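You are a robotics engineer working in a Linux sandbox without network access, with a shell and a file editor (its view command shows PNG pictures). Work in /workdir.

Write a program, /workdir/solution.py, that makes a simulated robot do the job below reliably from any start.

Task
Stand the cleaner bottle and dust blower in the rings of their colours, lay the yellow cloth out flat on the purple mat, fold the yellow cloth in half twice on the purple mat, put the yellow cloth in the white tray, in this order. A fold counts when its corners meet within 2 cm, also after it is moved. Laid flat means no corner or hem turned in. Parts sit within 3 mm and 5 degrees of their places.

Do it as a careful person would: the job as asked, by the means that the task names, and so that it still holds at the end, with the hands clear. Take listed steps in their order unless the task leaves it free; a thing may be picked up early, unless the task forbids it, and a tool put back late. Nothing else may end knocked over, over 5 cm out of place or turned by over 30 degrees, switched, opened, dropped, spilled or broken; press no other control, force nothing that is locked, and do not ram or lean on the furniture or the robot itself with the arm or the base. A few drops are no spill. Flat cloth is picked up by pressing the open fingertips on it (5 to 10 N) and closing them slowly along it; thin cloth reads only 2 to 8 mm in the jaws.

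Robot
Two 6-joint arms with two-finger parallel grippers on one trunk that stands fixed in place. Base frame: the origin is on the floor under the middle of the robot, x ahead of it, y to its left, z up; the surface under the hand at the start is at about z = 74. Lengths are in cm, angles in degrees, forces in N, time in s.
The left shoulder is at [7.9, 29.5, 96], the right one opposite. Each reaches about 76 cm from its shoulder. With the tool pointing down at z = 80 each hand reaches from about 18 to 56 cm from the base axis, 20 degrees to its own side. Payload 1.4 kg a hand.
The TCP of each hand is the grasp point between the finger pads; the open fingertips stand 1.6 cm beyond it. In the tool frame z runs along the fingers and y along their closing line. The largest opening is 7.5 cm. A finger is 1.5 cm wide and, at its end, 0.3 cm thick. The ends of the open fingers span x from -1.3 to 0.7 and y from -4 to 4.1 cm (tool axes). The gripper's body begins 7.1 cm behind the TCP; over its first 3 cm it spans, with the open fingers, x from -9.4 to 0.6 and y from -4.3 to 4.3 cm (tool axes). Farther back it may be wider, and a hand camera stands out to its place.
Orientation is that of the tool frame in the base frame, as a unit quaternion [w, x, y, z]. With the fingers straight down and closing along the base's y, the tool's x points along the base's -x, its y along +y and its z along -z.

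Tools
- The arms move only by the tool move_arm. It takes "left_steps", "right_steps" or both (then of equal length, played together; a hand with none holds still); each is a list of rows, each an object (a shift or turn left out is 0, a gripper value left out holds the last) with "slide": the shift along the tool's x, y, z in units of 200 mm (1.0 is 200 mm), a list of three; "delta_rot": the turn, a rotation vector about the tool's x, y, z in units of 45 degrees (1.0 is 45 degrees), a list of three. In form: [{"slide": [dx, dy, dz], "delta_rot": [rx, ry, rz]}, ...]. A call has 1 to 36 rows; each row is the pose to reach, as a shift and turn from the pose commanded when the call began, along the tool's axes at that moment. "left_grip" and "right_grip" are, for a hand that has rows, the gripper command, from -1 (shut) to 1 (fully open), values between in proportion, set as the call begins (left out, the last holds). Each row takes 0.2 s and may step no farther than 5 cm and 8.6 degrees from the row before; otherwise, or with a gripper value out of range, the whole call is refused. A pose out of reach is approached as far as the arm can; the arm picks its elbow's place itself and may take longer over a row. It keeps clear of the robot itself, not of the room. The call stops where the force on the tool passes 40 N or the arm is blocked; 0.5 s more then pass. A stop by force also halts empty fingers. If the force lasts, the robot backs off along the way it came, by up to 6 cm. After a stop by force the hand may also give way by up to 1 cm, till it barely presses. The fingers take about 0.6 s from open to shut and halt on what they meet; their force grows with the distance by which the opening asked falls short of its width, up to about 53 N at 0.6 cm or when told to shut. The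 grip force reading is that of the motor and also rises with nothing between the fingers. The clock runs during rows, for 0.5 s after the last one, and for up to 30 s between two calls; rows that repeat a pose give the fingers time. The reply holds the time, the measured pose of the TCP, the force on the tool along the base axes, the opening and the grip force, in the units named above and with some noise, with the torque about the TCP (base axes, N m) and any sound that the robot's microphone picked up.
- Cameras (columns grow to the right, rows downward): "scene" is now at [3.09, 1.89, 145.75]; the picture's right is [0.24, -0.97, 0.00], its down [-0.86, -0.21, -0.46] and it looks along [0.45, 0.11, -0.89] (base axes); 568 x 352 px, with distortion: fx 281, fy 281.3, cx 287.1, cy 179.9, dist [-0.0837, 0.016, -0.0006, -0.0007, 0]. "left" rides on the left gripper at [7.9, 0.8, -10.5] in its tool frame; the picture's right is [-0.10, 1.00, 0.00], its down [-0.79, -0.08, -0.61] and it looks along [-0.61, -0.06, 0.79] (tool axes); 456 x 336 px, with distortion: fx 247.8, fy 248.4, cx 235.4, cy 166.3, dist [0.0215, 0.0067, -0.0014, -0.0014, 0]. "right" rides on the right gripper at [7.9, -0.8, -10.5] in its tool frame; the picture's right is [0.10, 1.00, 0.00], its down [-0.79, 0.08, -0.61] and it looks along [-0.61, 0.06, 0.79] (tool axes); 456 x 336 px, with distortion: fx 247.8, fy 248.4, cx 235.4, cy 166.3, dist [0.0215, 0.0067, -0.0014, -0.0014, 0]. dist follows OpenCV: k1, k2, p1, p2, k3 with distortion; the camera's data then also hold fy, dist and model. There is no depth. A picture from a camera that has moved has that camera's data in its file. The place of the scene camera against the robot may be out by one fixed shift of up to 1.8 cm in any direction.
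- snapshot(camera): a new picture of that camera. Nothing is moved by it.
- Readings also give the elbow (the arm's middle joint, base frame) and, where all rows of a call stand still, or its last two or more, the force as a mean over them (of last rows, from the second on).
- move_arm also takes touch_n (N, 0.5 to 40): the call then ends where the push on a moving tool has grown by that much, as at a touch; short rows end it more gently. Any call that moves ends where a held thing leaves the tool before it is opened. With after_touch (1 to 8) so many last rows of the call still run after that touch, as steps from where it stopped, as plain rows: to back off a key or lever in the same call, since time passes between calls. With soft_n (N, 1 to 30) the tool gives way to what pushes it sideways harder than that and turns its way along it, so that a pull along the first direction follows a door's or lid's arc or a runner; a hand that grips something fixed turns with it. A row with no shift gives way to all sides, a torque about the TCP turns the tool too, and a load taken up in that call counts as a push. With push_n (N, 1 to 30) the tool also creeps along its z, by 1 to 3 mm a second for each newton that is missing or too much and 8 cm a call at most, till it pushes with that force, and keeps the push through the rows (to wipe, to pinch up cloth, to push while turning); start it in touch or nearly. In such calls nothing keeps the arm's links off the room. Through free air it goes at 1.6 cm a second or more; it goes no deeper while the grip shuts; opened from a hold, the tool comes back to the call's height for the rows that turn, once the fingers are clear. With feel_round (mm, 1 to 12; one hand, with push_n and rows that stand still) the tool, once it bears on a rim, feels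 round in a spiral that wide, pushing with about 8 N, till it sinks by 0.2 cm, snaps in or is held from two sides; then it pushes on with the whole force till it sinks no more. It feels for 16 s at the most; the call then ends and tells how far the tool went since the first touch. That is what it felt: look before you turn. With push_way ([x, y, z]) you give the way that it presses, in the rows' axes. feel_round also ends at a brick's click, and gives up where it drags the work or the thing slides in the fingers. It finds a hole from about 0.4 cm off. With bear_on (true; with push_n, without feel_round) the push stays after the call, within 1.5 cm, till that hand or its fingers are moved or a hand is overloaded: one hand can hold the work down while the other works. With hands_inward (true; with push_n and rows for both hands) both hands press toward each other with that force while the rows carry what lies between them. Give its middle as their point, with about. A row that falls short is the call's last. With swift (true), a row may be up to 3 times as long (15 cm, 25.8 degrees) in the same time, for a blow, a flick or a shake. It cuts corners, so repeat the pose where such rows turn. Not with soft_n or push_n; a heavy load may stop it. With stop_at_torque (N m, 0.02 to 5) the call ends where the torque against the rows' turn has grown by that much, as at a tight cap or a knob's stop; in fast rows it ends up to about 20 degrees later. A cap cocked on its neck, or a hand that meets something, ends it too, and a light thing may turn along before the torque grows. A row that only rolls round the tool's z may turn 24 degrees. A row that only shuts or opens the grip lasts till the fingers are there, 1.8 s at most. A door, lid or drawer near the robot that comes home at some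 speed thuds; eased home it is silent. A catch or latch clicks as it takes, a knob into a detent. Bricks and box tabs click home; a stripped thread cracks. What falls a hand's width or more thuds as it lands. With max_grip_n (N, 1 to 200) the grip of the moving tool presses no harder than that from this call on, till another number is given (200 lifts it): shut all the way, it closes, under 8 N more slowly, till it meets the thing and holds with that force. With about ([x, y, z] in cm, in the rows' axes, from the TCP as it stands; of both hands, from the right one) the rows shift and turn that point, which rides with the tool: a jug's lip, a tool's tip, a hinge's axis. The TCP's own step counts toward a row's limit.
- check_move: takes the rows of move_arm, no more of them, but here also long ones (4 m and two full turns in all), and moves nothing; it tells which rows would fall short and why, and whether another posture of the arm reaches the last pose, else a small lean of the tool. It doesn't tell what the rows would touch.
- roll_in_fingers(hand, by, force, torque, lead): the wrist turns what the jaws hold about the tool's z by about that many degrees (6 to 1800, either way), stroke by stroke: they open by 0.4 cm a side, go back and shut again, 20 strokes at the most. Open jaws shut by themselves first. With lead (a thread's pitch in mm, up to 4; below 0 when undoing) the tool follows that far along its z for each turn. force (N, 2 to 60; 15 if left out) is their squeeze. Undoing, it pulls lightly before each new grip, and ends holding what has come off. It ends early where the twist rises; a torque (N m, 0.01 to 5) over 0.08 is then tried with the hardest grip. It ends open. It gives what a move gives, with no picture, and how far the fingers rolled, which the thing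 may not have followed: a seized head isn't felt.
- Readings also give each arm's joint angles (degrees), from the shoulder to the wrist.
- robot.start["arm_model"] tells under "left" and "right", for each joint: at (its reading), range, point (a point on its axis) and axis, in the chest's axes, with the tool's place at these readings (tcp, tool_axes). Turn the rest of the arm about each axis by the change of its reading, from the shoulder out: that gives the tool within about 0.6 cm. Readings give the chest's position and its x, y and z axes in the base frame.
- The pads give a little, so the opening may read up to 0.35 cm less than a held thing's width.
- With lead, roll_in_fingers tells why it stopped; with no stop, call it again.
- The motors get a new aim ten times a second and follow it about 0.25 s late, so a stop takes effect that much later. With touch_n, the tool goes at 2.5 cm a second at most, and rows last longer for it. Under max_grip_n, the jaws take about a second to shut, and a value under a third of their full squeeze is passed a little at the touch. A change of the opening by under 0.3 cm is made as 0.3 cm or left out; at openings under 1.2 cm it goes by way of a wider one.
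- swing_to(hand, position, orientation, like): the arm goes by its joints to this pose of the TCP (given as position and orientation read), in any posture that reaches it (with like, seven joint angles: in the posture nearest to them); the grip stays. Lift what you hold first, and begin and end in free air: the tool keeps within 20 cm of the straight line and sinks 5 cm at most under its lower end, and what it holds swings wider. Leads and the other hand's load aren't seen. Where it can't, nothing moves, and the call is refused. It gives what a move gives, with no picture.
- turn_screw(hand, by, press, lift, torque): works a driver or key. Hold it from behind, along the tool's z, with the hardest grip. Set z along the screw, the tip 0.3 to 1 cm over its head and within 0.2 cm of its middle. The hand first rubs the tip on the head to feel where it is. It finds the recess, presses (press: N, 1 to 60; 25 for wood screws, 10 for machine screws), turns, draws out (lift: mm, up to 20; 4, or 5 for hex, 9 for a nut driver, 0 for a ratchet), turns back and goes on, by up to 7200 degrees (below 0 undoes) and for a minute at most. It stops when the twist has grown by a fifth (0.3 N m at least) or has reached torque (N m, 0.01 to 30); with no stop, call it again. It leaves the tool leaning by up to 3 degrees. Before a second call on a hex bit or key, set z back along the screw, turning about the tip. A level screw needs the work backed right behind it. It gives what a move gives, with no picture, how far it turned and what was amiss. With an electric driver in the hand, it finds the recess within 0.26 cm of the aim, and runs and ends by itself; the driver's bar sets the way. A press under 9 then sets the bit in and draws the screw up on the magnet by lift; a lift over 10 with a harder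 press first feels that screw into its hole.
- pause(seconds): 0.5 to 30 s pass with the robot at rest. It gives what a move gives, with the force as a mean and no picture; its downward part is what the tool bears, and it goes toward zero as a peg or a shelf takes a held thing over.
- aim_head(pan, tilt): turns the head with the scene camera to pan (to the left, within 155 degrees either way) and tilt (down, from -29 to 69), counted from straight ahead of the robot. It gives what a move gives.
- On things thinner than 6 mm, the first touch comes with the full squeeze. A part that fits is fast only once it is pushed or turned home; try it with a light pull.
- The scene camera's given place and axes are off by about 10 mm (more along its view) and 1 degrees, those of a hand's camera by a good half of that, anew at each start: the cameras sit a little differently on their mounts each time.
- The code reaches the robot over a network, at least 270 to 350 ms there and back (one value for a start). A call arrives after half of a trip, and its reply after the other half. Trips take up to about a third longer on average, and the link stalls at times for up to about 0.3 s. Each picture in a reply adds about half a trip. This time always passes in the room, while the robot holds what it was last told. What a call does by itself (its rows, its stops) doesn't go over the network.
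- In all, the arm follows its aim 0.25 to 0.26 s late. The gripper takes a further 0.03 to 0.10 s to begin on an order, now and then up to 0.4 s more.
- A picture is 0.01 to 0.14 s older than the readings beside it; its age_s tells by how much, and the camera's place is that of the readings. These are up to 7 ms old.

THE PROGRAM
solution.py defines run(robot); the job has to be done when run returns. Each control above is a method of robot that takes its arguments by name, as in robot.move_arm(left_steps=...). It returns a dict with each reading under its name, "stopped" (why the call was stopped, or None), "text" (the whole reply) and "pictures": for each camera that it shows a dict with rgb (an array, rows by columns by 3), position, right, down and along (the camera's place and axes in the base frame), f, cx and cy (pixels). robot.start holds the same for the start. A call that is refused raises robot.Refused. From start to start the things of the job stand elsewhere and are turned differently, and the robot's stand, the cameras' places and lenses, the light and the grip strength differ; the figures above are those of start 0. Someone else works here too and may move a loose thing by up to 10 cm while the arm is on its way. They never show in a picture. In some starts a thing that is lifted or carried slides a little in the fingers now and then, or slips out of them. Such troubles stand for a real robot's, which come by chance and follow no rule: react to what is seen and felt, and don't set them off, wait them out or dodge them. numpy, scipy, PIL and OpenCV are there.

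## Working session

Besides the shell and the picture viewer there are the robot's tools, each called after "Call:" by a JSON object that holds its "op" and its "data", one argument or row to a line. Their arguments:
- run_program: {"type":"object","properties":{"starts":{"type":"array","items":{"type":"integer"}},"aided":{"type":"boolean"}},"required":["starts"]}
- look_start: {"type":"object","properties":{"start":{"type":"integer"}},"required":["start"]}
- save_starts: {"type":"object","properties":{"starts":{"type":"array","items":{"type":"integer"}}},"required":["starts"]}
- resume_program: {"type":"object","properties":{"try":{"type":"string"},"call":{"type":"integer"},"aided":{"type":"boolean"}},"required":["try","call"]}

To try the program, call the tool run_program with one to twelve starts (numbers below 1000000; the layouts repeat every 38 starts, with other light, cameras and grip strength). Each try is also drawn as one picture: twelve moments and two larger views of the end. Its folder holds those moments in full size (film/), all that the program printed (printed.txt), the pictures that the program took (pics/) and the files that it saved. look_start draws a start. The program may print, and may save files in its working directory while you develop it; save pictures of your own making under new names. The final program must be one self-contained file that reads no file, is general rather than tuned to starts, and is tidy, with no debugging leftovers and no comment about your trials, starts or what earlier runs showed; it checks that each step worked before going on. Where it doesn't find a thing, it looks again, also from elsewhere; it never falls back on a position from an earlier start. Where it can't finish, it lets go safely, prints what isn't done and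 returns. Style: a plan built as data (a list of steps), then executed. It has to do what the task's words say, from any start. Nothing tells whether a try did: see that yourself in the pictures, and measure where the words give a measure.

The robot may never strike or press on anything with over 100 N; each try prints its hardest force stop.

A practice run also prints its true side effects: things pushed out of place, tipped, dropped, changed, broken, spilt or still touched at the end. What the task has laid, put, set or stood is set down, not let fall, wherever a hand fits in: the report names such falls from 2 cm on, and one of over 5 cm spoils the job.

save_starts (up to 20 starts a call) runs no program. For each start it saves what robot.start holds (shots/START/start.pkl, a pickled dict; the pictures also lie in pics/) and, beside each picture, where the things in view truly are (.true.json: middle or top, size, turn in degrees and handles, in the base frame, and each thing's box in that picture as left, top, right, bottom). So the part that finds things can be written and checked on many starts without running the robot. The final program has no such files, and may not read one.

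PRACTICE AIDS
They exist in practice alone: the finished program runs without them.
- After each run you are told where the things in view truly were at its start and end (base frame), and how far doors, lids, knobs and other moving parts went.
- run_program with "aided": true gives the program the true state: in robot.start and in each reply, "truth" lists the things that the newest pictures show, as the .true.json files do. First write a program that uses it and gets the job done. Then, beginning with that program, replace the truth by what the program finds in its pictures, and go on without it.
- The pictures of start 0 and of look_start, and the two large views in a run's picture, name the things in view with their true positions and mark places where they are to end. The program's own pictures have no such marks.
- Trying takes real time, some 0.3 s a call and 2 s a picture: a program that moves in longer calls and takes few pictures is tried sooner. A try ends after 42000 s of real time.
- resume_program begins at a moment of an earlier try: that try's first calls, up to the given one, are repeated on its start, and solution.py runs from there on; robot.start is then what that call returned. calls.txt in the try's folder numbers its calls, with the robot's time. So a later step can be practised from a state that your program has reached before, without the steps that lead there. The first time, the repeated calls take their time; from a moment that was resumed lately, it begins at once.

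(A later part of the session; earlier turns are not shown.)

```bash
cd /workdir && cat src/10_geometry.py src/20_rig.py src/60_job.py src/90_plan.py
```

```text
import collections
import itertools
import math

import cv2
import numpy as np
from scipy.spatial.transform import Rotation

HANDS = ("left", "right")
SIGN = {"left": 1, "right": -1}
UP = np.array([0.0, 0.0, 1.0])
FINGERS_DOWN = np.diag([-1.0, 1.0, -1.0])
TIP = 1.6             # the fingertips stand this far beyond the TCP
JAWS = 7.5            # largest opening

# Hue and its leeway, range of saturation, range of brightness.
COLOURS = {"purple": (266, 30, (0.2, 1), (0.1, 1)), "yellow": (48, 17, (0.28, 1), (0.06, 1)),
           "red": (2, 20, (0.4, 1), (0.08, 1)), "blue": (214, 21, (0.33, 1), (0.1, 1)),
           "pale": (0, 180, (0, 0.27), (0.25, 1)), "black": (0, 180, (0, 1), (0, 0.27))}


class Trouble(Exception):
    """A step cannot be finished."""


class Setback(Exception):
    """One attempt at a step has failed."""


# ---------------------------------------------------------------- geometry

def turn(vector):
    """Rotation matrix of a rotation vector in degrees."""
    return Rotation.from_rotvec(np.array(vector, float), degrees=True).as_matrix()


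def turn_of(matrix):
    return Rotation.from_matrix(matrix).as_rotvec(degrees=True)


def unit(v):
    v = np.asarray(v, float)
    return v / (np.linalg.norm(v, axis=-1, keepdims=True) + 1e-12)


def length(v):
    return np.linalg.norm(v, axis=-1)


def heading(degrees):
    return np.array([math.cos(math.radians(degrees)), math.sin(math.radians(degrees))])


def bearing(v):
    return math.degrees(math.atan2(v[1], v[0]))


def wrap(degrees, period=360.0):
    return (degrees + period / 2) % period - period / 2


def left_of(v):
    v = np.asarray(v, float)
    return np.stack([-v[..., 1], v[..., 0]], -1)


def at(xy, z):
    xy = np.asarray(xy, float)[..., :2]
    return np.concatenate([xy, np.broadcast_to(z, xy.shape[:-1])[..., None]], -1)


def facing(yaw, lean=0.0, roll=0.0):
    """Tool axes with the camera looking along yaw and the fingers leaning that way from straight down."""
    return turn([0, 0, yaw]) @ turn([0, -lean, 0]) @ FINGERS_DOWN @ turn([0, 0, roll])


def other(hand):
    return HANDS[hand == "left"]


class Linkage:
    """Closed-form kinematics of one arm, with its lengths taken from the arm model."""

    JOINTS = [0, 1, 3, 4, 5, 6]

    def __init__(self, model, chest):
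        points = np.array(model["point"], float)[self.JOINTS] + chest
        axes = unit(np.array(model["axis"], float)[self.JOINTS])
        self.limits = np.array(model["range"], float)[self.JOINTS]
        self.base = points[0, :2]
        self.sign = np.sign(axes[0, 2])
        self.shoulder = np.array([length(points[1, :2] - self.base), points[1, 2]])
        self.upper = length(points[2] - points[1])
        self.fore = length(points[3] - points[2])
        reading = np.array(model["at"], float)[self.JOINTS]
        out = at(heading(self.sign * reading[0]), 0)
        forearm = points[3] - points[2]
        self.crook = reading[1] + reading[2] - math.degrees(math.atan2(forearm @ out, forearm[2]))
        wrist = points[4] + axes[4] * ((points[3] - points[4]) @ axes[4])
        self.link = length(wrist - points[3])
        self.wrist = np.array(model["tool_axes"], float) @ (wrist - chest - model["tcp"])

    def chain(self, q):
        """Shoulder, elbow and both wrist joints, then the TCP and the tool axes."""
        yaw = self.sign * q[0]
        out = at(heading(yaw), 0)
        joints = [at(self.base, self.shoulder[1]) + out * self.shoulder[0]]
        pitch = q[1] + q[2] + q[3]
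        for size, angle in ((self.upper, q[1]), (self.fore, q[1] + q[2] - self.crook), (self.link, pitch)):
            joints.append(joints[-1] + size * (out * math.sin(math.radians(angle)) + UP * math.cos(math.radians(angle))))
        first, second, third = turn([[0, 0, yaw], [0, pitch - 180, 0], [self.sign * (90 - q[4]), 0, 0]])
        axes = first @ second @ third @ FINGERS_DOWN @ turn([0, 0, self.sign * q[5]])
        return np.array(joints), joints[-1] - axes @ self.wrist, axes

    def forward(self, q):
        return self.chain(q)[1:]

    def inverse(self, position, axes):
        """Joint angles for a tool pose; a negative elbow angle says that it is too far away."""
        wrist = position + axes @ self.wrist
        yaw = bearing(wrist[:2] - self.base)
        out = at(heading(yaw), 0)
        along = axes[:, 2]
        pitch = math.atan2(along @ out, along[2]) % (2 * math.pi)
        swing = math.degrees(math.asin(np.clip(along[:2] @ left_of(out), -1, 1)))
        r = length(wrist[:2] - self.base) - self.shoulder[0] - self.link * math.sin(pitch)
        z = wrist[2] - self.shoulder[1] - self.link * math.cos(pitch)
        cosine = (r * r + z * z - self.upper ** 2 - self.fore ** 2) / (2 * self.upper * self.fore)
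        bend = math.acos(min(max(cosine, -1), 1))
        shoulder = math.degrees(math.atan2(r, z) - math.atan2(self.fore * math.sin(bend), self.upper + self.fore * math.cos(bend)))
        elbow = math.degrees(bend) + self.crook - 200 * max(cosine - 1, 0)
        back = out * math.cos(pitch) - UP * math.sin(pitch)
        roll = math.degrees(math.atan2(-(back @ axes[:, 1]), back @ axes[:, 0]))
        return np.array([self.sign * yaw, shoulder, elbow, math.degrees(pitch) - shoulder - elbow,
                         90 - self.sign * swing, self.sign * roll])

    def slack(self, q):
        """Degrees left before a joint ends or the elbow is straight."""
        return min((q - self.limits[:, 0]).min(), (self.limits[:, 1] - q).min(), q[2] - self.crook - 12)


class View:
    """A picture with its camera: projects points of the room and casts rays through pixels."""

    def __init__(self, picture):
        self.rgb = np.asarray(picture["rgb"])
        self.given = (np.array(picture["position"], float),
                      Rotation.from_matrix(np.array([picture[k] for k in ("right", "down", "along")], float).T).as_matrix())
        self.position, self.axes = self.given
        self.focal = picture["f"]
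        self.lens = np.array([[picture["f"], 0, picture["cx"]], [0, picture.get("fy", picture["f"]), picture["cy"]], [0, 0, 1.0]])
        self.distortion = np.array(picture.get("dist", np.zeros(5)), float)
        self.smooth = cv2.GaussianBlur(self.rgb.astype(np.float32), (0, 0), 0.7)
        self.hue, self.saturation, self.value = cv2.split(cv2.cvtColor(self.smooth / 255, cv2.COLOR_RGB2HSV))
        self.colours = {}
        self.covered = np.zeros(self.hue.shape, np.uint8)

    def project(self, points):
        local = (np.asarray(points, float) - self.position) @ self.axes
        x, y = np.moveaxis(local[..., :2] / np.maximum(local[..., 2:], 1e-3), -1, 0)
        r2 = np.minimum(x * x + y * y, 2.5)
        k1, k2, p1, p2, k3 = self.distortion
        gain = 1 + r2 * (k1 + r2 * (k2 + r2 * k3))
        u = x * gain + 2 * p1 * x * y + p2 * (r2 + 2 * x * x)
        v = y * gain + p1 * (r2 + 2 * y * y) + 2 * p2 * x * y
        return np.stack([u, v], -1) * self.lens.diagonal()[:2] + self.lens[:2, 2]

    def local_rays(self, pixels):
        pixels = np.asarray(pixels, float)
        if not pixels.size:
            return np.zeros((0, 3))
        flat = cv2.undistortPointsIter(pixels.reshape(-1, 1, 2), self.lens, self.distortion, None, None,
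                                       (cv2.TERM_CRITERIA_COUNT, 12, 0))
        return unit(at(flat.reshape(pixels.shape), 1.0))

    def rays(self, pixels):
        return self.local_rays(pixels) @ self.axes.T

    def on_plane(self, pixels, z):
        rays = self.rays(pixels)
        return self.position + rays * ((z - self.position[2]) / np.minimum(rays[..., 2:], -1e-3))

    def shows(self, pixels, margin=2):
        height, width = self.hue.shape
        within = np.all((pixels >= margin) & (pixels <= np.array([width, height]) - 1 - margin), -1)
        return within & (sample(self.covered, pixels) < 0.5)

    def mask_out(self, points):
        """From now on, what lies behind the hull of these points counts as out of sight."""
        cv2.fillConvexPoly(self.covered, cv2.convexHull(np.clip(self.project(points), -2000, 2000).astype(np.int32)), 1)

    def colour(self, name):
        """Which pixels have a named colour."""
        if name not in self.colours:
            hue, width, saturation, value = COLOURS[name]
            self.colours[name] = ((np.abs(wrap(self.hue - hue)) <= width) & (self.saturation >= saturation[0]) &
                                  (self.saturation <= saturation[1]) & (self.value >= value[0]) & (self.value <= value[1]))
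        return self.colours[name]


def crossing(views, points):
    """Where the first camera's ray to its point passes the second's, and by how much it misses."""
    near, far = (unit(point - view.position) for view, point in zip(views, points))
    along, _, miss = np.linalg.solve(np.c_[near, -far, unit(np.cross(near, far))], views[1].position - views[0].position)
    return views[0].position + along * near, miss


def sample(image, pixels):
    """Values of an image between its pixels; zero outside of it."""
    spots = np.asarray(pixels, np.float32)
    rows = spots.reshape(-1, spots.shape[-2] if spots.ndim > 1 else 1, 2)
    if not rows.size:
        return np.zeros(spots.shape[:-1] + image.shape[2:])
    return cv2.remap(np.asarray(image, np.float32), rows, None, cv2.INTER_LINEAR).reshape(spots.shape[:-1] + image.shape[2:])


def outlines(mask, least=100):
    found = cv2.findContours(mask.astype(np.uint8), cv2.RETR_EXTERNAL, cv2.CHAIN_APPROX_NONE)[0]
    return sorted((c[:, 0].astype(float) for c in found if cv2.contourArea(c) >= least), key=len, reverse=True)


def outward(outline, span=3):
    """Unit normals of a closed outline."""
    normals = unit(left_of(np.roll(outline, -span, 0) - np.roll(outline, span, 0)))
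    return -normals * np.sign(cv2.contourArea(outline.astype(np.float32), True))


def steepest(image, pixels, normals, reach):
    """Where a grey image rises most along each normal, or a coloured one changes most, and by how much a pixel."""
    steps = np.arange(-reach - 0.5, reach + 0.51, 0.25)
    values = sample(image, pixels[:, None] + steps[:, None] * normals[:, None])
    rise = values[:, 4:] - values[:, :-4]
    if rise.ndim == 3:
        rise = length(rise)
    peak = rise.max(1)
    near = np.abs(np.arange(rise.shape[1]) - rise.argmax(1)[:, None]) < 8
    weight = np.clip(rise - 0.7 * peak[:, None], 0, None) * near
    return pixels + normals * (weight @ steps[2:-2] / (weight.sum(1) + 1e-9))[:, None], peak


def grid(reach, step):
    """Points of a square grid round the origin."""
    ticks = np.arange(-reach, reach + step / 2, step)
    return np.stack(np.meshgrid(ticks, ticks, indexing="ij"), -1).reshape(-1, 2)


# ---------------------------------------------------------------- the robot

# Balls (x, y, z, radius in the tool's frame) that cover a finger, from its inner face on, and the rest of the hand.
FINGER_BALLS = np.array([(0, 0.15, 1, 0.6), (-1, 0.7, -2, 1.4), (-1, 1, -5.5, 1.5), (-4, 1, -5.5, 1.5), (-8, 1, -7, 1.5)])
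HAND_BALLS = np.array([(-4.4, 0, -12, 4.6), (-4.4, 0, -17, 4.5), (8, 0, -11, 2.4)])
LIMB_RADII = (7.0, 5.5, 4.5)


def hand_balls(opening=JAWS):
    finger = FINGER_BALLS + [0, opening / 2, 0, 0]
    return np.vstack([finger, finger * [1, -1, 1, 1], HAND_BALLS])


def room_between(a, b):
    """The least distance between two sets of balls."""
    return (length(a[:, None, :3] - b[:, :3]) - a[:, 3:] - b[:, 3]).min()


class Arm:
    """One arm: its linkage, its calibration and the pose that it was last told."""

    def __init__(self, hand, start):
        self.hand = hand
        self.linkage = Linkage(start["arm_model"][hand], np.array(start["chest position"], float))
        self.offsets = np.zeros(6)
        self.take(start)
        self.told = self.read
        self.adrift = False

    def take(self, reply):
        w, x, y, z = reply[self.hand + "_orientation"]
        self.read = np.array(reply[self.hand + "_position"], float), Rotation.from_quat([x, y, z, w]).as_matrix()
        self.joints = self.linkage.inverse(*self.read)
        self.gap = reply[self.hand + "_finger_gap"]
        self.force = np.array(reply.get(self.hand + "_mean force", reply[self.hand + "_ft_force"]), float)

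    @property
    def pose(self):
        """Where the tool truly is."""
        return self.linkage.forward(self.joints + self.offsets)

    @property
    def goal(self):
        """Where the tool would truly be if it had followed its last command exactly."""
        return self.linkage.forward(self.linkage.inverse(*self.told) + self.offsets)

    def command_for(self, pose):
        q = self.linkage.inverse(*pose)
        if q[2] <= self.linkage.crook:
            return pose
        return self.linkage.forward(q - self.offsets)

    def slack(self, pose):
        return self.linkage.slack(self.linkage.inverse(*pose) - self.offsets)

    def bearing_to(self, point):
        return bearing(np.asarray(point)[:2] - self.linkage.base)

    def balls(self, pose):
        """Balls that cover the whole arm when its tool has a pose."""
        joints, hand = self.linkage.chain(self.linkage.inverse(*pose))[0], hand_balls(4.5)
        limbs = [np.c_[np.linspace(a, b, 6), np.full(6, radius)] for a, b, radius in zip(joints, joints[1:], LIMB_RADII)]
        return np.vstack(limbs + [np.c_[pose[0] + hand[:, :3] @ pose[1].T, hand[:, 3]]])


def between(a, b, share):
    return a[0] + (b[0] - a[0]) * share, a[1] @ turn(turn_of(a[1].T @ b[1]) * share)


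def shifted(pose, shift):
    return pose[0] + shift, pose[1]


def in_steps(starts, legs, step, twist=7.5):
    """Cuts the legs of a way into steps; a leg holds one pose for each hand."""
    rows = []
    for leg in legs:
        count = max(max(length(b[0] - a[0]) / step, length(turn_of(a[1].T @ b[1])) / twist) for a, b in zip(starts, leg))
        count = max(1, math.ceil(count))
        rows += [[between(a, b, (i + 1) / count) for a, b in zip(starts, leg)] for i in range(count)]
        starts = leg
    return rows


class Rig:
    """The robot, moved by true poses in the base frame."""

    def __init__(self, robot):
        self.robot = robot
        self.arms = {hand: Arm(hand, robot.start) for hand in HANDS}

    def call(self, name, **arguments):
        reply = getattr(self.robot, name)(**arguments)
        if "left_position" in reply:
            for arm in self.arms.values():
                arm.take(reply)
        return reply

    def move(self, ways, step=3.5, hold=0, opening=None, exact=False, **options):
        """Moves the hands through their way points, step cm a row; says whether they got through.

        With exact, the command makes up for how far each hand now rests off its last command."""
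        arms = [self.arms[hand] for hand in ways]
        ways = [way if isinstance(way, list) else [way] for way in ways.values()]
        if exact:
            ways = [[shifted(pose, np.clip(arm.goal[0] - arm.pose[0], -1, 1)) for pose in way] for arm, way in zip(arms, ways)]
        rows = in_steps([arm.goal for arm in arms], zip(*ways), step)
        rows = [[arm.command_for(pose) for arm, pose in zip(arms, row)] for row in rows + rows[-1:] * hold]
        rows = in_steps([arm.told for arm in arms], rows, 4.9, 8.4)
        for first in range(0, len(rows), 36):
            part = rows[first:first + 36]
            arguments = dict(options)
            for arm, poses in zip(arms, zip(*part)):
                position, axes = arm.told
                arguments[arm.hand + "_steps"] = [{"slide": ((p - position) @ axes / 20).round(6).tolist(),
                                                   "delta_rot": (turn_of(axes.T @ a) / 45).round(6).tolist()} for p, a in poses]
                if opening is not None:
                    arguments[arm.hand + "_grip"] = 2 * opening / JAWS - 1
            reply = self.call("move_arm", **arguments)
            yielding = "push_n" in options or "soft_n" in options
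            short = bool(reply["stopped"])
            for arm, pose in zip(arms, part[-1]):
                short |= not yielding and (length(arm.read[0] - pose[0]) > 2.5 or length(turn_of(arm.read[1].T @ pose[1])) > 8)
            for arm, pose in zip(arms, part[-1]):
                arm.told = arm.read if short or yielding or arm.adrift else pose
                arm.adrift = short or yielding
            if short:
                return False
        return True

    def grip(self, hands, opening, **options):
        """Opens or shuts fingers with the hands at rest."""
        for hand in hands:
            options.update({hand + "_steps": [{}], hand + "_grip": 2 * opening / JAWS - 1})
        self.call("move_arm", **options)


# ---------------------------------------------------------------- the job

# Poses for the survey: distance from the arm's base, bearing from the mat's middle, height, turn, lean.
LOOKS = [(30, 0, 27, 0, 15), (33, -16, 22, 60, 10), (40, 0, 29, 35, 35), (41, 8, 21, 75, 5), (50, 0, 22, 0, 30),
         (41, -8, 21, -75, 5), (40, 0, 29, -35, 35), (33, 16, 22, -60, 10), (26, 0, 21, 0, -8)]

PLATE = np.array([17.5, 42.0, 88.0])            # how far the robot's own plate reaches ahead, aside and up
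ARMS_APART = 3.5                                # the robot keeps its arms this far from each other


def box_distance(beyond):
    """Distance from a box, given how far points lie beyond its faces."""
    return length(np.maximum(beyond, 0)) + np.minimum(beyond.max(-1), 0)


class Worker:
    """Moves and looks that every step of the job needs."""

    def __init__(self, robot):
        self.rig = Rig(robot)
        self.arms = self.rig.arms
        self.survey = Survey(self.rig)
        self.poses = {}         # where the bottle and the blower were last seen
        self.tray = None        # its middle and turn

    @property
    def table(self):
        return self.survey.table

    def parked(self, hand):
        way = self.survey.mat_yaw + (42 if hand == "left" else -12)
        return at(self.arms[hand].linkage.base + 17 * heading(way), self.table + 26), facing(way)

    def park(self, *hands):
        """Gets hands out of the way; where one has crossed to the other's side, the farther one goes first."""
        places = {hand: self.arms[hand].pose[0] for hand in hands or HANDS}
        hands = sorted((hand for hand in places if length(places[hand] - self.parked(hand)[0]) > 2), key=lambda hand: -places[hand][0])
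        crossed = any(SIGN[hand] * places[hand][1] < -5 for hand in hands)
        for group in [[hand] for hand in hands] if crossed else [hands]:
            if group:
                self.rig.move({hand: self.route(hand, self.parked(hand)) for hand in group}, opening=JAWS)

    def in_tray(self, spot, height=TRAY_FLOOR):
        return at(self.tray[0] + turn([0, 0, self.tray[1]])[:2, :2] @ spot, self.table + height)

    def free_space(self, points, ignore):
        """Distance of each point from all on and round the table that a hand must not hit."""
        height = points[:, 2] - self.table
        x, y = self.survey.to_mat(points).T
        gaps = [MAT[0] / 2 - x, y + 52,
                box_distance(np.c_[points[:, 0], np.abs(points[:, 1]), points[:, 2]] - PLATE)]
        gaps += [box_distance(np.c_[length(points[:, :2] - arm.linkage.base) - 7, points[:, 2] - 104]) for arm in self.arms.values()]
        if self.tray:
            x, y = ((points[:, :2] - self.tray[0]) @ turn([0, 0, self.tray[1]])[:2, :2]).T
            rim = box_distance(np.abs(np.c_[x, y]) - TRAY / 2)
            walls = np.minimum(np.abs(rim), np.maximum(np.abs(x - 8.6), rim))
            gaps.append(box_distance(np.c_[walls - 0.3, height - TRAY_RIM - 0.8]))
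        for thing, (base, frame) in self.poses.items():
            if thing is not ignore:
                local = (points - base) @ frame
                gaps.append(box_distance(np.c_[length(local[:, :2]) - thing.radius, local[:, 2] - thing.height, -local[:, 2]]))
        return np.min(gaps, 0)

    def margin(self, hand, poses, ignore=None, load=None):
        """The least room, in cm, that the hand and the joints have at these poses; a load is a thing and its hold."""
        balls = [hand_balls()]
        if load:
            ignore, (base, frame) = load
            balls.append([(*(base + frame[:, 2] * level), ignore.radius) for level in np.arange(1.5, ignore.height - 1, 2.5)])
        balls = np.vstack(balls)
        points = np.vstack([position + balls[:, :3] @ axes.T for position, axes in poses])
        may_touch = np.tile(balls[:, 2] > -3, len(poses))
        gaps = np.minimum(self.free_space(points, ignore), points[:, 2] - self.table + 2.5 * may_touch)
        arm, neighbour = self.arms[hand], self.arms[other(hand)]
        beside = neighbour.balls(neighbour.goal)
        return min((gaps - np.tile(balls[:, 3], len(poses))).min(),
                   *(min(arm.slack(pose) / 4, room_between(arm.balls(pose), beside) - ARMS_APART) for pose in poses))

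    def route(self, hand, goal, load=None):
        """Way points to a pose: straight if that is clear, else over or round what stands in the way."""
        arm = self.arms[hand]
        start = arm.goal
        joints = [arm.linkage.inverse(*pose) for pose in (start, goal)]
        side = at(unit(left_of(goal[0][:2] - start[0][:2])), 0)
        enough = min(2.5, self.margin(hand, [start, goal], load=load) - 0.1)
        tried = []
        for rise, aside in [(None, 0), (0, 0), (4, 0), (0, 7), (0, -7), (0, None), (8, 0), (0, 13), (0, -13), (12, 0), (6, 10), (6, -10)]:
            way = []
            for share in (0.12, 0.3, 0.5, 0.7, 0.88):
                position, axes = arm.linkage.forward(joints[0] + (joints[1] - joints[0]) * share)
                if aside is not None:
                    position = between(start, goal, share)[0] + side * aside * math.sin(math.pi * share) ** 0.5
                if rise is not None:
                    position[2] = max(start[0][2], goal[0][2]) + rise
                way.append((position, axes))
            way.append(goal)
            tried.append((self.margin(hand, [row[0] for row in in_steps([start], zip(way), 3, 20)], load=load), way))
            if tried[-1][0] >= enough:
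                return way
        return max(tried, key=lambda entry: entry[0])[1]

    def travel(self, hand, goal, load=None, **options):
        return self.rig.move({hand: self.route(hand, goal, load)}, **options)

    def tips(self, hand):
        """Where the fingertips of a hand were last sent, with the tool's axes."""
        position, axes = self.arms[hand].goal
        return position + TIP * axes[:, 2], axes

    def reaching(self, hand, tips):
        """The tool's pose for given fingertips, pitched outward and turned back as far as the arm's reach and wrist demand."""
        arm = self.arms[hand]
        hinge = at(heading(arm.bearing_to(tips[0]) - 90), 0)
        tried = []
        for pitch in range(95):
            axes = turn(hinge * pitch) @ tips[1]
            roll = arm.linkage.inverse(tips[0] - TIP * axes[:, 2], axes)[5] - arm.offsets[5]
            axes = axes @ turn(UP * arm.linkage.sign * (np.clip(roll, *(arm.linkage.limits[5] + [7.5, -7.5])) - roll))
            pose = tips[0] - TIP * axes[:, 2], axes
            tried.append((arm.slack(pose), pose))
            if tried[-1][0] > 7:
                break
        return max(tried, key=lambda entry: entry[0])[1]

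    def sweep(self, ways, step=2.2, **options):
        """Moves the fingertips of the hands through their way points at an even pace."""
        rows = in_steps([self.tips(hand) for hand in ways], zip(*ways.values()), step, 6)
        ways = {hand: [self.reaching(hand, tips) for tips in way] for hand, way in zip(ways, zip(*rows))}
        return self.rig.move(ways, step=4.5, **options)

    def find_mat(self):
        view = self.survey.view("scene", self.rig.robot.start["pictures"]["scene"])
        for pan in (None, 0, -40, 40):
            if pan is not None:
                self.rig.call("aim_head", pan=pan, tilt=58)
                view = self.survey.look("scene")
            if self.survey.find_mat(view):
                return
        raise Trouble("the purple mat is not in sight")

    def calibrate(self):
        survey = self.survey
        self.find_mat()
        self.park()
        self.rig.call("aim_head", pan=bearing(survey.from_mat([0, 3])), tilt=60)
        view = survey.look("scene")
        survey.find_mat(view)
        survey.add(view)
        for hand, arm in self.arms.items():
            views = []
            for reach, swing, height, twist, lean in LOOKS:
                way = arm.bearing_to(survey.mat_middle) + swing
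                pose = at(arm.linkage.base + reach * heading(way), self.table + height), facing(way + twist, lean)
                if arm.slack(pose) > 2:
                    self.rig.move({hand: pose}, hold=1)
                    views.append(survey.look(hand))
                    survey.add(views[-1])
            survey.add_fingers(views)
            self.park(hand)
        if survey.solve() > 1.5:
            raise Trouble("the cameras do not agree on the mat's place")

    def overview(self):
        """A picture of the bench with both arms out of the way."""
        self.park()
        return self.survey.look("scene")

    def locate_tray(self, view):
        near = self.tray or (self.survey.from_mat([-14, 36]), self.survey.mat_yaw)
        score, middle, yaw = find_tray(view, self.table, *near)
        if score > 0.09:
            self.tray = middle, yaw
        return score > 0.09


# ---------------------------------------------------------------- the plan

# What is to be done, by whom and how, and how many steps to go back after a setback.
Step = collections.namedtuple("Step", "words hand act arguments back")
PLAN = [Step("stand the cleaner bottle in the blue ring", Stander, Stander.stand, (BOTTLE,), 0),
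        Step("stand the dust blower in the red ring", Stander, Stander.stand, (BLOWER,), 0),
        Step("lay the yellow cloth flat on the mat", Spreader, Spreader.spread, (), 0),
        Step("fold the yellow cloth in half", Folder, Folder.fold_once, (), 1),
        Step("fold the yellow cloth in half again", Folder, Folder.fold_twice, (), 2),
        Step("put the yellow cloth in the tray", Folder, Folder.draw_into_tray, (), 3)]
SETBACKS = 4


def run(robot):
    worker = Worker(robot)
    crafts = {kind: kind(worker) for kind in (Stander, Spreader, Folder)}
    done, setbacks = 0, 0
    try:
        worker.calibrate()
        while done < len(PLAN):
            step = PLAN[done]
            try:
                getattr(crafts[step.hand], step.act.__name__)(*step.arguments)
                done += 1
            except Setback as setback:
                crafts[step.hand].put_down()
                setbacks += 1
                if setbacks > SETBACKS:
                    raise Trouble(setback)
                done -= step.back
    except (Trouble, robot.Refused) as trouble:
        print(f"Stopped: {trouble}. Not done: {'; '.join(step.words for step in PLAN[done:])}.")
    worker.park()
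```

```bash
cd /workdir && cat src/50_sheet.py src/85_fold.py
```

```text
# ---------------------------------------------------------------- the cloth in a picture

SIDE = 35.4
DIAGONAL = SIDE * math.sqrt(2)
INSET = 1.5             # from a hem to the middle of a pinch whose ridge crosses it
MARGIN = 5.5            # from a hem to the line by which the cloth is laid down


def own_fingers(view):
    """Mask of what a hand's own fingers and body hide from its camera."""
    mask = np.zeros(view.hue.shape, np.uint8)
    if view.name in HANDS:
        finger = np.array([(x, view.gap / 2 + y, z) for z, xs, ys in ((TIP, (-0.8, 0.7), (0, 0.4)), (-7, (-9.4, 0.7), (0, 2.4)))
                           for x in xs for y in ys])
        body = np.array([(x, y, z) for x in (-9.4, 0.7) for y in (-6.2, 6.2) for z in (-6.8, -9)])
        for part in (finger, finger * [1, -1, 1], body):
            pixels = view.project(view.hand_pose[0] + part @ view.hand_pose[1].T)
            cv2.fillConvexPoly(mask, cv2.convexHull(np.clip(pixels, -2000, 2000).astype(np.int32)), 1)
    return cv2.dilate(mask, np.ones((13, 13)))


class Sheet:
    """The outline of the cloth on the table, anticlockwise, as one picture shows it."""

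    SPACING = 0.25

    def __init__(self, view, survey, height=0.2):
        pixels = np.argwhere(view.colour("yellow"))[:, ::-1]
        x, y = survey.to_mat(view.on_plane(pixels, survey.table)).T
        mask = np.zeros(view.hue.shape, np.uint8)
        mask[pixels[:, 1], pixels[:, 0]] = (np.abs(x) < MAT[0] / 2 + 0.5) & (np.abs(y) < 53)
        patches = outlines(cv2.morphologyEx(mask, cv2.MORPH_OPEN, np.ones((3, 3))), 150)
        if not patches:
            raise Setback("the yellow cloth is not in sight")
        patches.sort(key=lambda outline: -cv2.contourArea(outline.astype(np.float32)))
        patches = [self.traced(view, pixels, survey.table + height) for pixels in patches]
        self.points, self.sure = patches[0][:, :2], patches[0][:, 2] > 0.99
        self.share = cv2.contourArea(self.points.astype(np.float32)) / SIDE ** 2
        self.borders = np.vstack([np.c_[rows[:, :2], -outward(rows[:, :2]), rows[:, 3]][rows[:, 2] > 0.99] for rows in patches])

    def traced(self, view, pixels, z):
        """Evenly spaced points of an outline, with whether each is a true edge and whether the mat lies beyond it."""
        normals = outward(pixels, 2)
        pixels = steepest(view.smooth @ np.float32([0.5, 0.5, -1]), pixels, -normals, 2)[0]
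        sure = view.shows(pixels, 4) & (sample(own_fingers(view), pixels) == 0)
        rows = np.c_[view.on_plane(pixels, z)[:, :2].clip(-150, 150), sure, sample(view.colour("purple"), pixels + 4 * normals)]
        if cv2.contourArea(rows[:, :2].astype(np.float32), True) < 0:
            rows = rows[::-1]
        along = np.cumsum(length(rows[:, :2] - np.roll(rows[:, :2], 1, 0)))
        return np.array([np.interp(np.arange(0, along[-1], self.SPACING), along, column, period=along[-1]) for column in rows.T]).T

    def extreme(self, way):
        """Index of the point that lies farthest along a way."""
        return (self.points @ way).argmax()

    def tip_near(self, place, way):
        """The point that stands out farthest along a way near a place, or that place if none is to be seen."""
        close = (length(self.points - place) < 5) & self.sure
        index = np.where(close, self.points @ way, -np.inf).argmax()
        return self.points[index] if close[np.arange(index - 2, index + 3) % len(close)].all() else place

    def inner_points(self):
        """Points inside of the outline, the farthest from it first."""
        points, contour = self.points.mean(0) + grid(18, 2), self.points.astype(np.float32)
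        depths = np.array([cv2.pointPolygonTest(contour, point.tolist(), True) for point in points])
        return points[np.argsort(-depths)[:(depths > 2).sum()]]

    def side_grip(self, index, other_end, side):
        """Where to pinch the side that leaves a hem's end, beyond what is turned in there, and how far that is from the hem."""
        tip, out = self.points[index], unit(self.points[index] - other_end)
        depths, widths = ((self.points[(index + side * np.arange(90)) % len(self.points)] - tip) @ np.c_[side * left_of(out), out]).T
        margins = np.arange(MARGIN, 9.1, 0.5)
        before, width, beyond = (np.interp(margins + step, np.maximum.accumulate(depths), widths) for step in (-2, 0, 2))
        best = np.maximum(beyond - before, 1.2).argmin()
        return tip + margins[best] * side * left_of(out) + (width[best] - INSET) * out, margins[best]

    def hems(self, index, span=4.0):
        """The directions in which the outline leaves one of its points."""
        steps = round(span / self.SPACING)
        return [unit(self.points[(index + way * steps) % len(self.points)] - self.points[index]) for way in (1, -1)]

    def corner(self, index, span=4.0):
        """A point of the outline, the way into the cloth from it and its inner angle."""
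        ahead, back = self.hems(index, span)
        angle = (bearing(back) - bearing(ahead)) % 360
        return self.points[index], heading(bearing(ahead) + angle / 2), angle

    def tips(self):
        """Indices of the points that stand out, the sharpest first."""
        found = []
        for index in sorted({self.extreme(heading(way)) for way in range(0, 360, 15)}, key=lambda k: max(self.corner(k)[2], 60)):
            if self.sure[index] and all(length(self.points[index] - self.points[known]) > 3 for known in found):
                found.append(index)
        return found

    def bulge(self, first, last):
        """How far the outline from one point on to another strays from their chord."""
        points = self.points[np.arange(first, first + (last - first) % len(self.points) + 1) % len(self.points)]
        return np.abs((points - points[0]) @ left_of(unit(points[-1] - points[0]))).max()

    def edge_offset(self, place, inward, reach, on_mat=False):
        """How far inward of a place the edge runs that has the cloth on that side."""
        across, along = ((self.borders[:, :2] - place) @ np.c_[inward, left_of(inward)]).T
        near = (np.abs(across) < reach) & (np.abs(along) < 1.6) & (self.borders[:, 2:4] @ inward > 0.8)
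        near &= self.borders[:, 4] >= 0.5 * on_mat
        if near.sum() < 4:
            raise Setback("the yellow cloth is not where it was seen")
        return np.median(across[near])


class Quad:
    """The four straight edges that fit an outline best."""

    def __init__(self, sheet, yaw):
        box = cv2.boxPoints(cv2.minAreaRect(sheet.points.astype(np.float32)))
        yaw += wrap(bearing(box[1] - box[0]) - yaw, 90)
        indices = [sheet.extreme(heading(yaw + way)) for way in (-135, -45, 45, 135)]
        self.tips = tips = sheet.points[indices]
        self.angles = np.array([sheet.corner(index, 3)[2] for index in indices])
        normals, offsets, self.dents = [], [], []
        for a, b in zip(tips, np.roll(tips, -1, 0)):
            along, across = ((sheet.points - a) @ np.c_[unit(b - a), left_of(unit(b - a))]).T
            self.dents.append(across[(across < 7) & (along > 4) & (along < length(b - a) - 4)].max(initial=0))
            points = np.vstack([a, b, sheet.points[(np.abs(across) < 2.5) & (along > 1) & (along < length(b - a) - 1)]])
            line = cv2.fitLine(points.astype(np.float32), cv2.DIST_L1, 0, 0.01, 0.01).ravel().astype(float)
            normals.append(left_of(line[:2]) * np.sign(line[:2] @ (b - a)))
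            offsets.append(normals[-1] @ line[2:])
        normals, offsets = np.array(normals), np.array(offsets)
        # Anticlockwise from the near right corner; the sides are the right, far, left and near one.
        self.corners = np.array([np.linalg.lstsq(normals[[k - 1, k]], offsets[[k - 1, k]], rcond=None)[0] for k in range(4)])
        self.sides = length(np.roll(self.corners, -1, 0) - self.corners)
        self.middle = self.corners.mean(0)
        self.left = unit(self.corners[2:].sum(0) - self.corners[:2].sum(0))
        self.ahead = -left_of(self.left)
        self.ragged = np.abs((sheet.points @ normals.T - offsets).min(1)).max()
        self.blunt = length(sheet.points - self.corners[:, None]).min(1)

    def hems(self, k):
        return unit(self.corners[[(k + 1) % 4, k - 1]] - self.corners[k])

    def measures(self, depth, width, leeway):
        """Whether its sides are as long as given."""
        return np.abs(self.sides - [depth, width, depth, width]).max() < leeway


def bare_hem(view, z, middle, way, ends):
    """How far the lower hem of a fold stands out at two places along it, or None; the upper hem shows as a dark line."""
    along, across = np.arange(-14, 14.1, 0.5), np.arange(-3, 8, 0.05)
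    pixels = view.project(at(middle + along[:, None, None] * left_of(way) + across[:, None] * way, z))
    light = sample(view.rgb @ np.float32([0.5, 0.5, 0]), pixels) + 1
    yellow = sample(view.colour("yellow"), pixels) > 0.5
    seen = (yellow[:, :120].sum(1) > 10) & ~yellow[:, 0] & view.shows(pixels[:, 40]) & (sample(own_fingers(view), pixels[:, 70]) == 0)
    if seen.sum() < 20:
        raise Setback("the yellow cloth is not where it was seen")
    dips = 1 - light / cv2.morphologyEx(light, cv2.MORPH_CLOSE, np.ones((1, 15)))
    dips = np.array([np.roll(row, -first)[:100] for row, first in zip(dips[seen], yellow[seen].argmax(1))])
    dips[:, :4] = 0
    dips = cv2.GaussianBlur(np.minimum(dips, 0.3), (9, 1), 2)
    lines = grid(3.5, 0.05) + 1
    at_along = lines.mean(1)[:, None] + np.diff(lines) * along[seen] / np.diff(ends)
    scores = dips[np.arange(len(dips)), np.clip(np.round(at_along / 0.05).astype(int), 0, 99)].mean(1)
    return lines[scores.argmax()] - 0.2 if scores.max() > 0.06 else None


HALF = 17.7                 # the width of a folded half
BARE = 0.6                  # how far the lower hem is to stand out, so that a pinch takes both layers
FIRST_WAY = 50              # the first fold is laid askew, so that both arms get at the line of the second
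SECOND_WAY = 145            # the way in which the second fold is laid
SCOOP = 2.8                 # the opening that takes all layers between the fingers


class Folder(Draper):
    """Folds the flat cloth twice and draws it into the tray."""

    def lying(self, way, depth, width, leeway, what):
        """The edges of the cloth, if it lies on the mat with these measures along a way and across it."""
        quad = Quad(self.survey_bench(), self.survey.mat_yaw + way)
        inner = quad.corners + 0.4 * leeway * unit(quad.middle - quad.corners)
        if not (quad.measures(depth, width, leeway) and quad.ragged < leeway + 0.3 and self.on_mat(inner)):
            raise Setback(f"the yellow cloth does not lie {what} on the mat")
        return quad

    @staticmethod
    def stations(grip, middle, ahead, end, way, tilt):
        """Fingertips on the way that lifts a fold's line, turns it and lays it down at an end, the hems trailing."""
        (point, axes), rows = grip, []
        point = point + 0.1 * unit(point - middle)
        hung = end - 22 * way
        for place, height, turned, tilted in ((middle, 10, 0, 0), ((2 * middle + hung) / 3, 18, 0.3, 0), (hung, 21.5, 1, 0),
                                              (end - 21 * way, 17, 1, 0.3), (end - 8.5 * way, 5, 1, 1), (end - way, 2, 1, 1),
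                                              (end, 1.5, 1, 1)):
            spin = turn(UP * turned * wrap(bearing(way) - bearing(ahead)))
            rows.append((place + spin[:2, :2] @ (point - middle), height, turn(at(left_of(way), 0) * tilt * tilted) @ spin @ axes))
        return rows

    def fold(self, ahead, end, way, tilt):
        """Lifts the cloth by the line that both hands hold; the half that lay ahead of it comes to lie underneath."""
        middle = np.mean([self.place_of(hand) for hand in HANDS], 0)
        ways = {hand: [self.above(*row) for row in self.stations((self.place_of(hand), self.worker.tips(hand)[1]), middle, ahead, end, way, tilt)]
                for hand in HANDS}
        self.carry({hand: rows[:3] for hand, rows in ways.items()}, step=2, hold=2)
        self.carry({hand: rows[3:] for hand, rows in ways.items()}, step=1.6, hold=1)
        self.rig.grip(HANDS, 3)
        self.worker.sweep({hand: [shifted(rows[-1], at(way * tilt / 10, 2))] for hand, rows in ways.items()}, step=1.5)
        self.rise(HANDS)

    def hem_misses(self, quad, aside):
        """How far the upper half is to go toward the fold, at a distance right and left of its middle."""
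        middle = quad.corners[[0, 3]].mean(0)
        self.hover({"right": middle}, {"right": facing(bearing(quad.ahead), 25)}, 5)
        bare = bare_hem(self.survey.look("right"), self.worker.table + 0.2, middle, quad.ahead, (-aside, aside))
        if bare is None:
            bare = np.minimum(2 * (HALF - 0.2 - quad.sides[[0, 2]]), -0.1)
        return dict(zip(("right", "left"), BARE - bare))

    def match_hems(self):
        """Slides the upper half of the first fold till the lower hem stands out evenly and by very little."""
        aside = SIDE / 2 - 5
        for attempt in range(6):
            quad = self.lying(FIRST_WAY, HALF + 0.5, SIDE + 0.5, 3.5, "folded")
            misses = self.hem_misses(quad, aside)
            slack = 1 + attempt / 6
            if abs(misses["left"] + misses["right"]) < 0.3 * slack and abs(misses["left"] - misses["right"]) < 0.5 * slack:
                return
            hem, fold = quad.corners[[0, 3]].mean(0), quad.corners[1:3].mean(0)
            depth = (fold - hem) @ quad.ahead - 4 if max(misses.values(), key=abs) > 0 else 6
            points = {hand: hem + depth * quad.ahead + sign * aside * quad.left for hand, sign in SIGN.items()}
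            axes = {hand: self.worker.reaching(hand, self.above(points[hand] + 3 * quad.ahead, 0, facing(bearing(-quad.left), 8)))[1]
                    for hand in HANDS}
            self.hover(points, axes, 3.5, opening=0)
            self.press(points, axes, 4, 0.3)
            self.slide({hand: (miss + 0.25 * np.sign(miss)) * quad.ahead for hand, miss in misses.items() if abs(miss) > 0.12})
            self.rise(HANDS, 5)
        raise Setback("the hems of the yellow cloth do not meet")

    def fold_once(self):
        """Lifts the cloth by its middle line, lays it down folded and matches its hems."""
        quad = self.lying(0, SIDE, SIDE, 1.6, "flat")
        points = {"left": quad.corners[2:].mean(0) - INSET * quad.left, "right": quad.corners[:2].mean(0) + INSET * quad.left}
        axes = {hand: facing(bearing(-sign * quad.left), 8) for hand, sign in SIGN.items()}
        self.hover(points, axes, 4, GATHER)
        self.pinch(points, axes, (FIRM, FIRM))
        way = heading(self.survey.mat_yaw + FIRST_WAY)
        middle = self.spot(max(41.5, self.near + 20), min(self.robot_line + 4, self.tray_side - 20))
        self.fold(quad.ahead, middle + (HALF / 2 - 1.2) * way, way, 0)
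        self.match_hems()
        self.lying(FIRST_WAY, HALF, SIDE, 1.7, "folded")

    def edge_near(self, hand, place, inward, axes, opening):
        """The point of an edge that a hand finds near a place when it hovers there."""
        self.hover({hand: place}, {hand: axes}, 4, opening)
        sheet = self.sheet(hand, 0.15)
        return place + inward * np.mean([sheet.edge_offset(place + aside * left_of(inward), inward, 2.5) for aside in (-4, 4)])

    def pinch_layers(self, hand, place, inward, axes, depths):
        """Pinches both layers of the strip with the fingertips' lowest corners just inside of its edge."""
        edge = self.edge_near(hand, place, inward, axes, GATHER)
        corner = 0.7 * np.sign(-axes[2, 0]) * axes[:2, 0]
        for depth in depths:
            self.press({hand: edge + depth * inward - corner}, {hand: axes}, FIRM, 0.3)
            self.bear_down([hand], FIRM, hold=7, opening=0)
            if self.arms[hand].gap >= EMPTY:
                return self.held.add(hand)
            self.worker.sweep({hand: [self.above(self.place_of(hand) - inward, 2, axes)]})
            self.rig.grip([hand], GATHER)
        raise Setback("the fingers came up empty")

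    def fold_twice(self):
        """Pinches the strip across its middle, at the lower hem that stands out and at the fold, and lays it down by that line."""
        quad = self.lying(FIRST_WAY, HALF, SIDE, 1.7, "folded")
        yaw, spine = bearing(quad.ahead), quad.corners[1:3].mean(0)
        self.pinch_layers("right", quad.corners[[0, 3]].mean(0), quad.ahead, facing(yaw, 30), (0.22, 0.42, 0.65))
        axes = max(facing(yaw, -20), facing(yaw + 180, 20), key=lambda axes: min(self.arms["left"].slack(self.touching(spine, axes, 4)), 4))
        self.pinch_layers("left", spine, -quad.ahead, axes, (0.6, 1.2))
        end = self.spot(41, min(self.robot_line + 6, self.tray_side - 22))
        self.fold(quad.left, end, heading(self.survey.mat_yaw + SECOND_WAY), 30)
        self.lying(SECOND_WAY, HALF, HALF, 2.2, "folded twice")

    def in_compartment(self):
        """Whether the folded cloth lies in the tray's large compartment."""
        middle, yaw = self.worker.in_tray(CLOTH_SPOT), self.worker.tray[1]
        quad = Quad(Sheet(self.worker.overview(), self.survey, TRAY_FLOOR + 0.4), yaw)
        inside = np.abs((quad.corners - middle[:2]) @ turn([0, 0, yaw])[:2, :2]).max() < COMPARTMENT / 2 + 0.5
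        return inside and quad.measures(HALF, HALF, 2.8)

    @staticmethod
    def leading(way, tilt):
        """Tool axes for a hand that leads along a way with one finger above the other."""
        return turn(at(heading(way + 90), 0) * tilt) @ facing(way - 90)

    def scoop(self, quad):
        """Slips the lower finger under the last fold and shuts the jaws on all layers; gives how far in they hold."""
        edge, way, axes = quad.corners[1:3].mean(0), quad.ahead, self.leading(bearing(quad.ahead), 57)
        lower = axes[:, 1] * (SCOOP / 2 + 0.3)
        start = edge + 1.3 * way - lower[:2]
        self.hover({"left": start + way}, {"left": axes}, 5, SCOOP)
        self.press({"left": start}, {"left": axes}, 3, -lower[2])
        self.slide({"left": -3.3 * way}, 3, step=0.2)
        self.rig.grip(["left"], 0)
        self.held.add("left")
        return (edge - self.fingertips("left")[:2]) @ way

    def draw_into_tray(self):
        """Draws the cloth by its last fold over the tray's rim, so that its layers stay together."""
        worker, quad = self.worker, self.lying(SECOND_WAY, HALF, HALF, 2.2, "folded twice")
        end = HALF / 2 - self.scoop(quad)
        first, last = bearing(quad.ahead), worker.tray[1] + 90
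        way = [self.above(self.place_of("left") + 5 * unit(quad.ahead + heading(last)), 3, self.leading(first + wrap(last - first) / 4, 52))]
        way += [(worker.in_tray((CLOTH_SPOT[0], aside), height), self.leading(last + askew, tilt))
                for aside, height, askew, tilt in ((-19, 5, 15, 48), (-12, 5.5, 5, 46), (end - 8, 4.5, 0, 44), (end, 2.4, 0, 38))]
        self.carry({"left": way}, step=1.2, hold=1)
        self.rig.grip(["left"], 2)
        worker.sweep({"left": [shifted(way[-1], at(3.3 * heading(last), 2.8))]}, step=0.8)
        self.rise(["left"])
        if not self.in_compartment():
            raise Setback("the yellow cloth does not lie folded in the tray")
```

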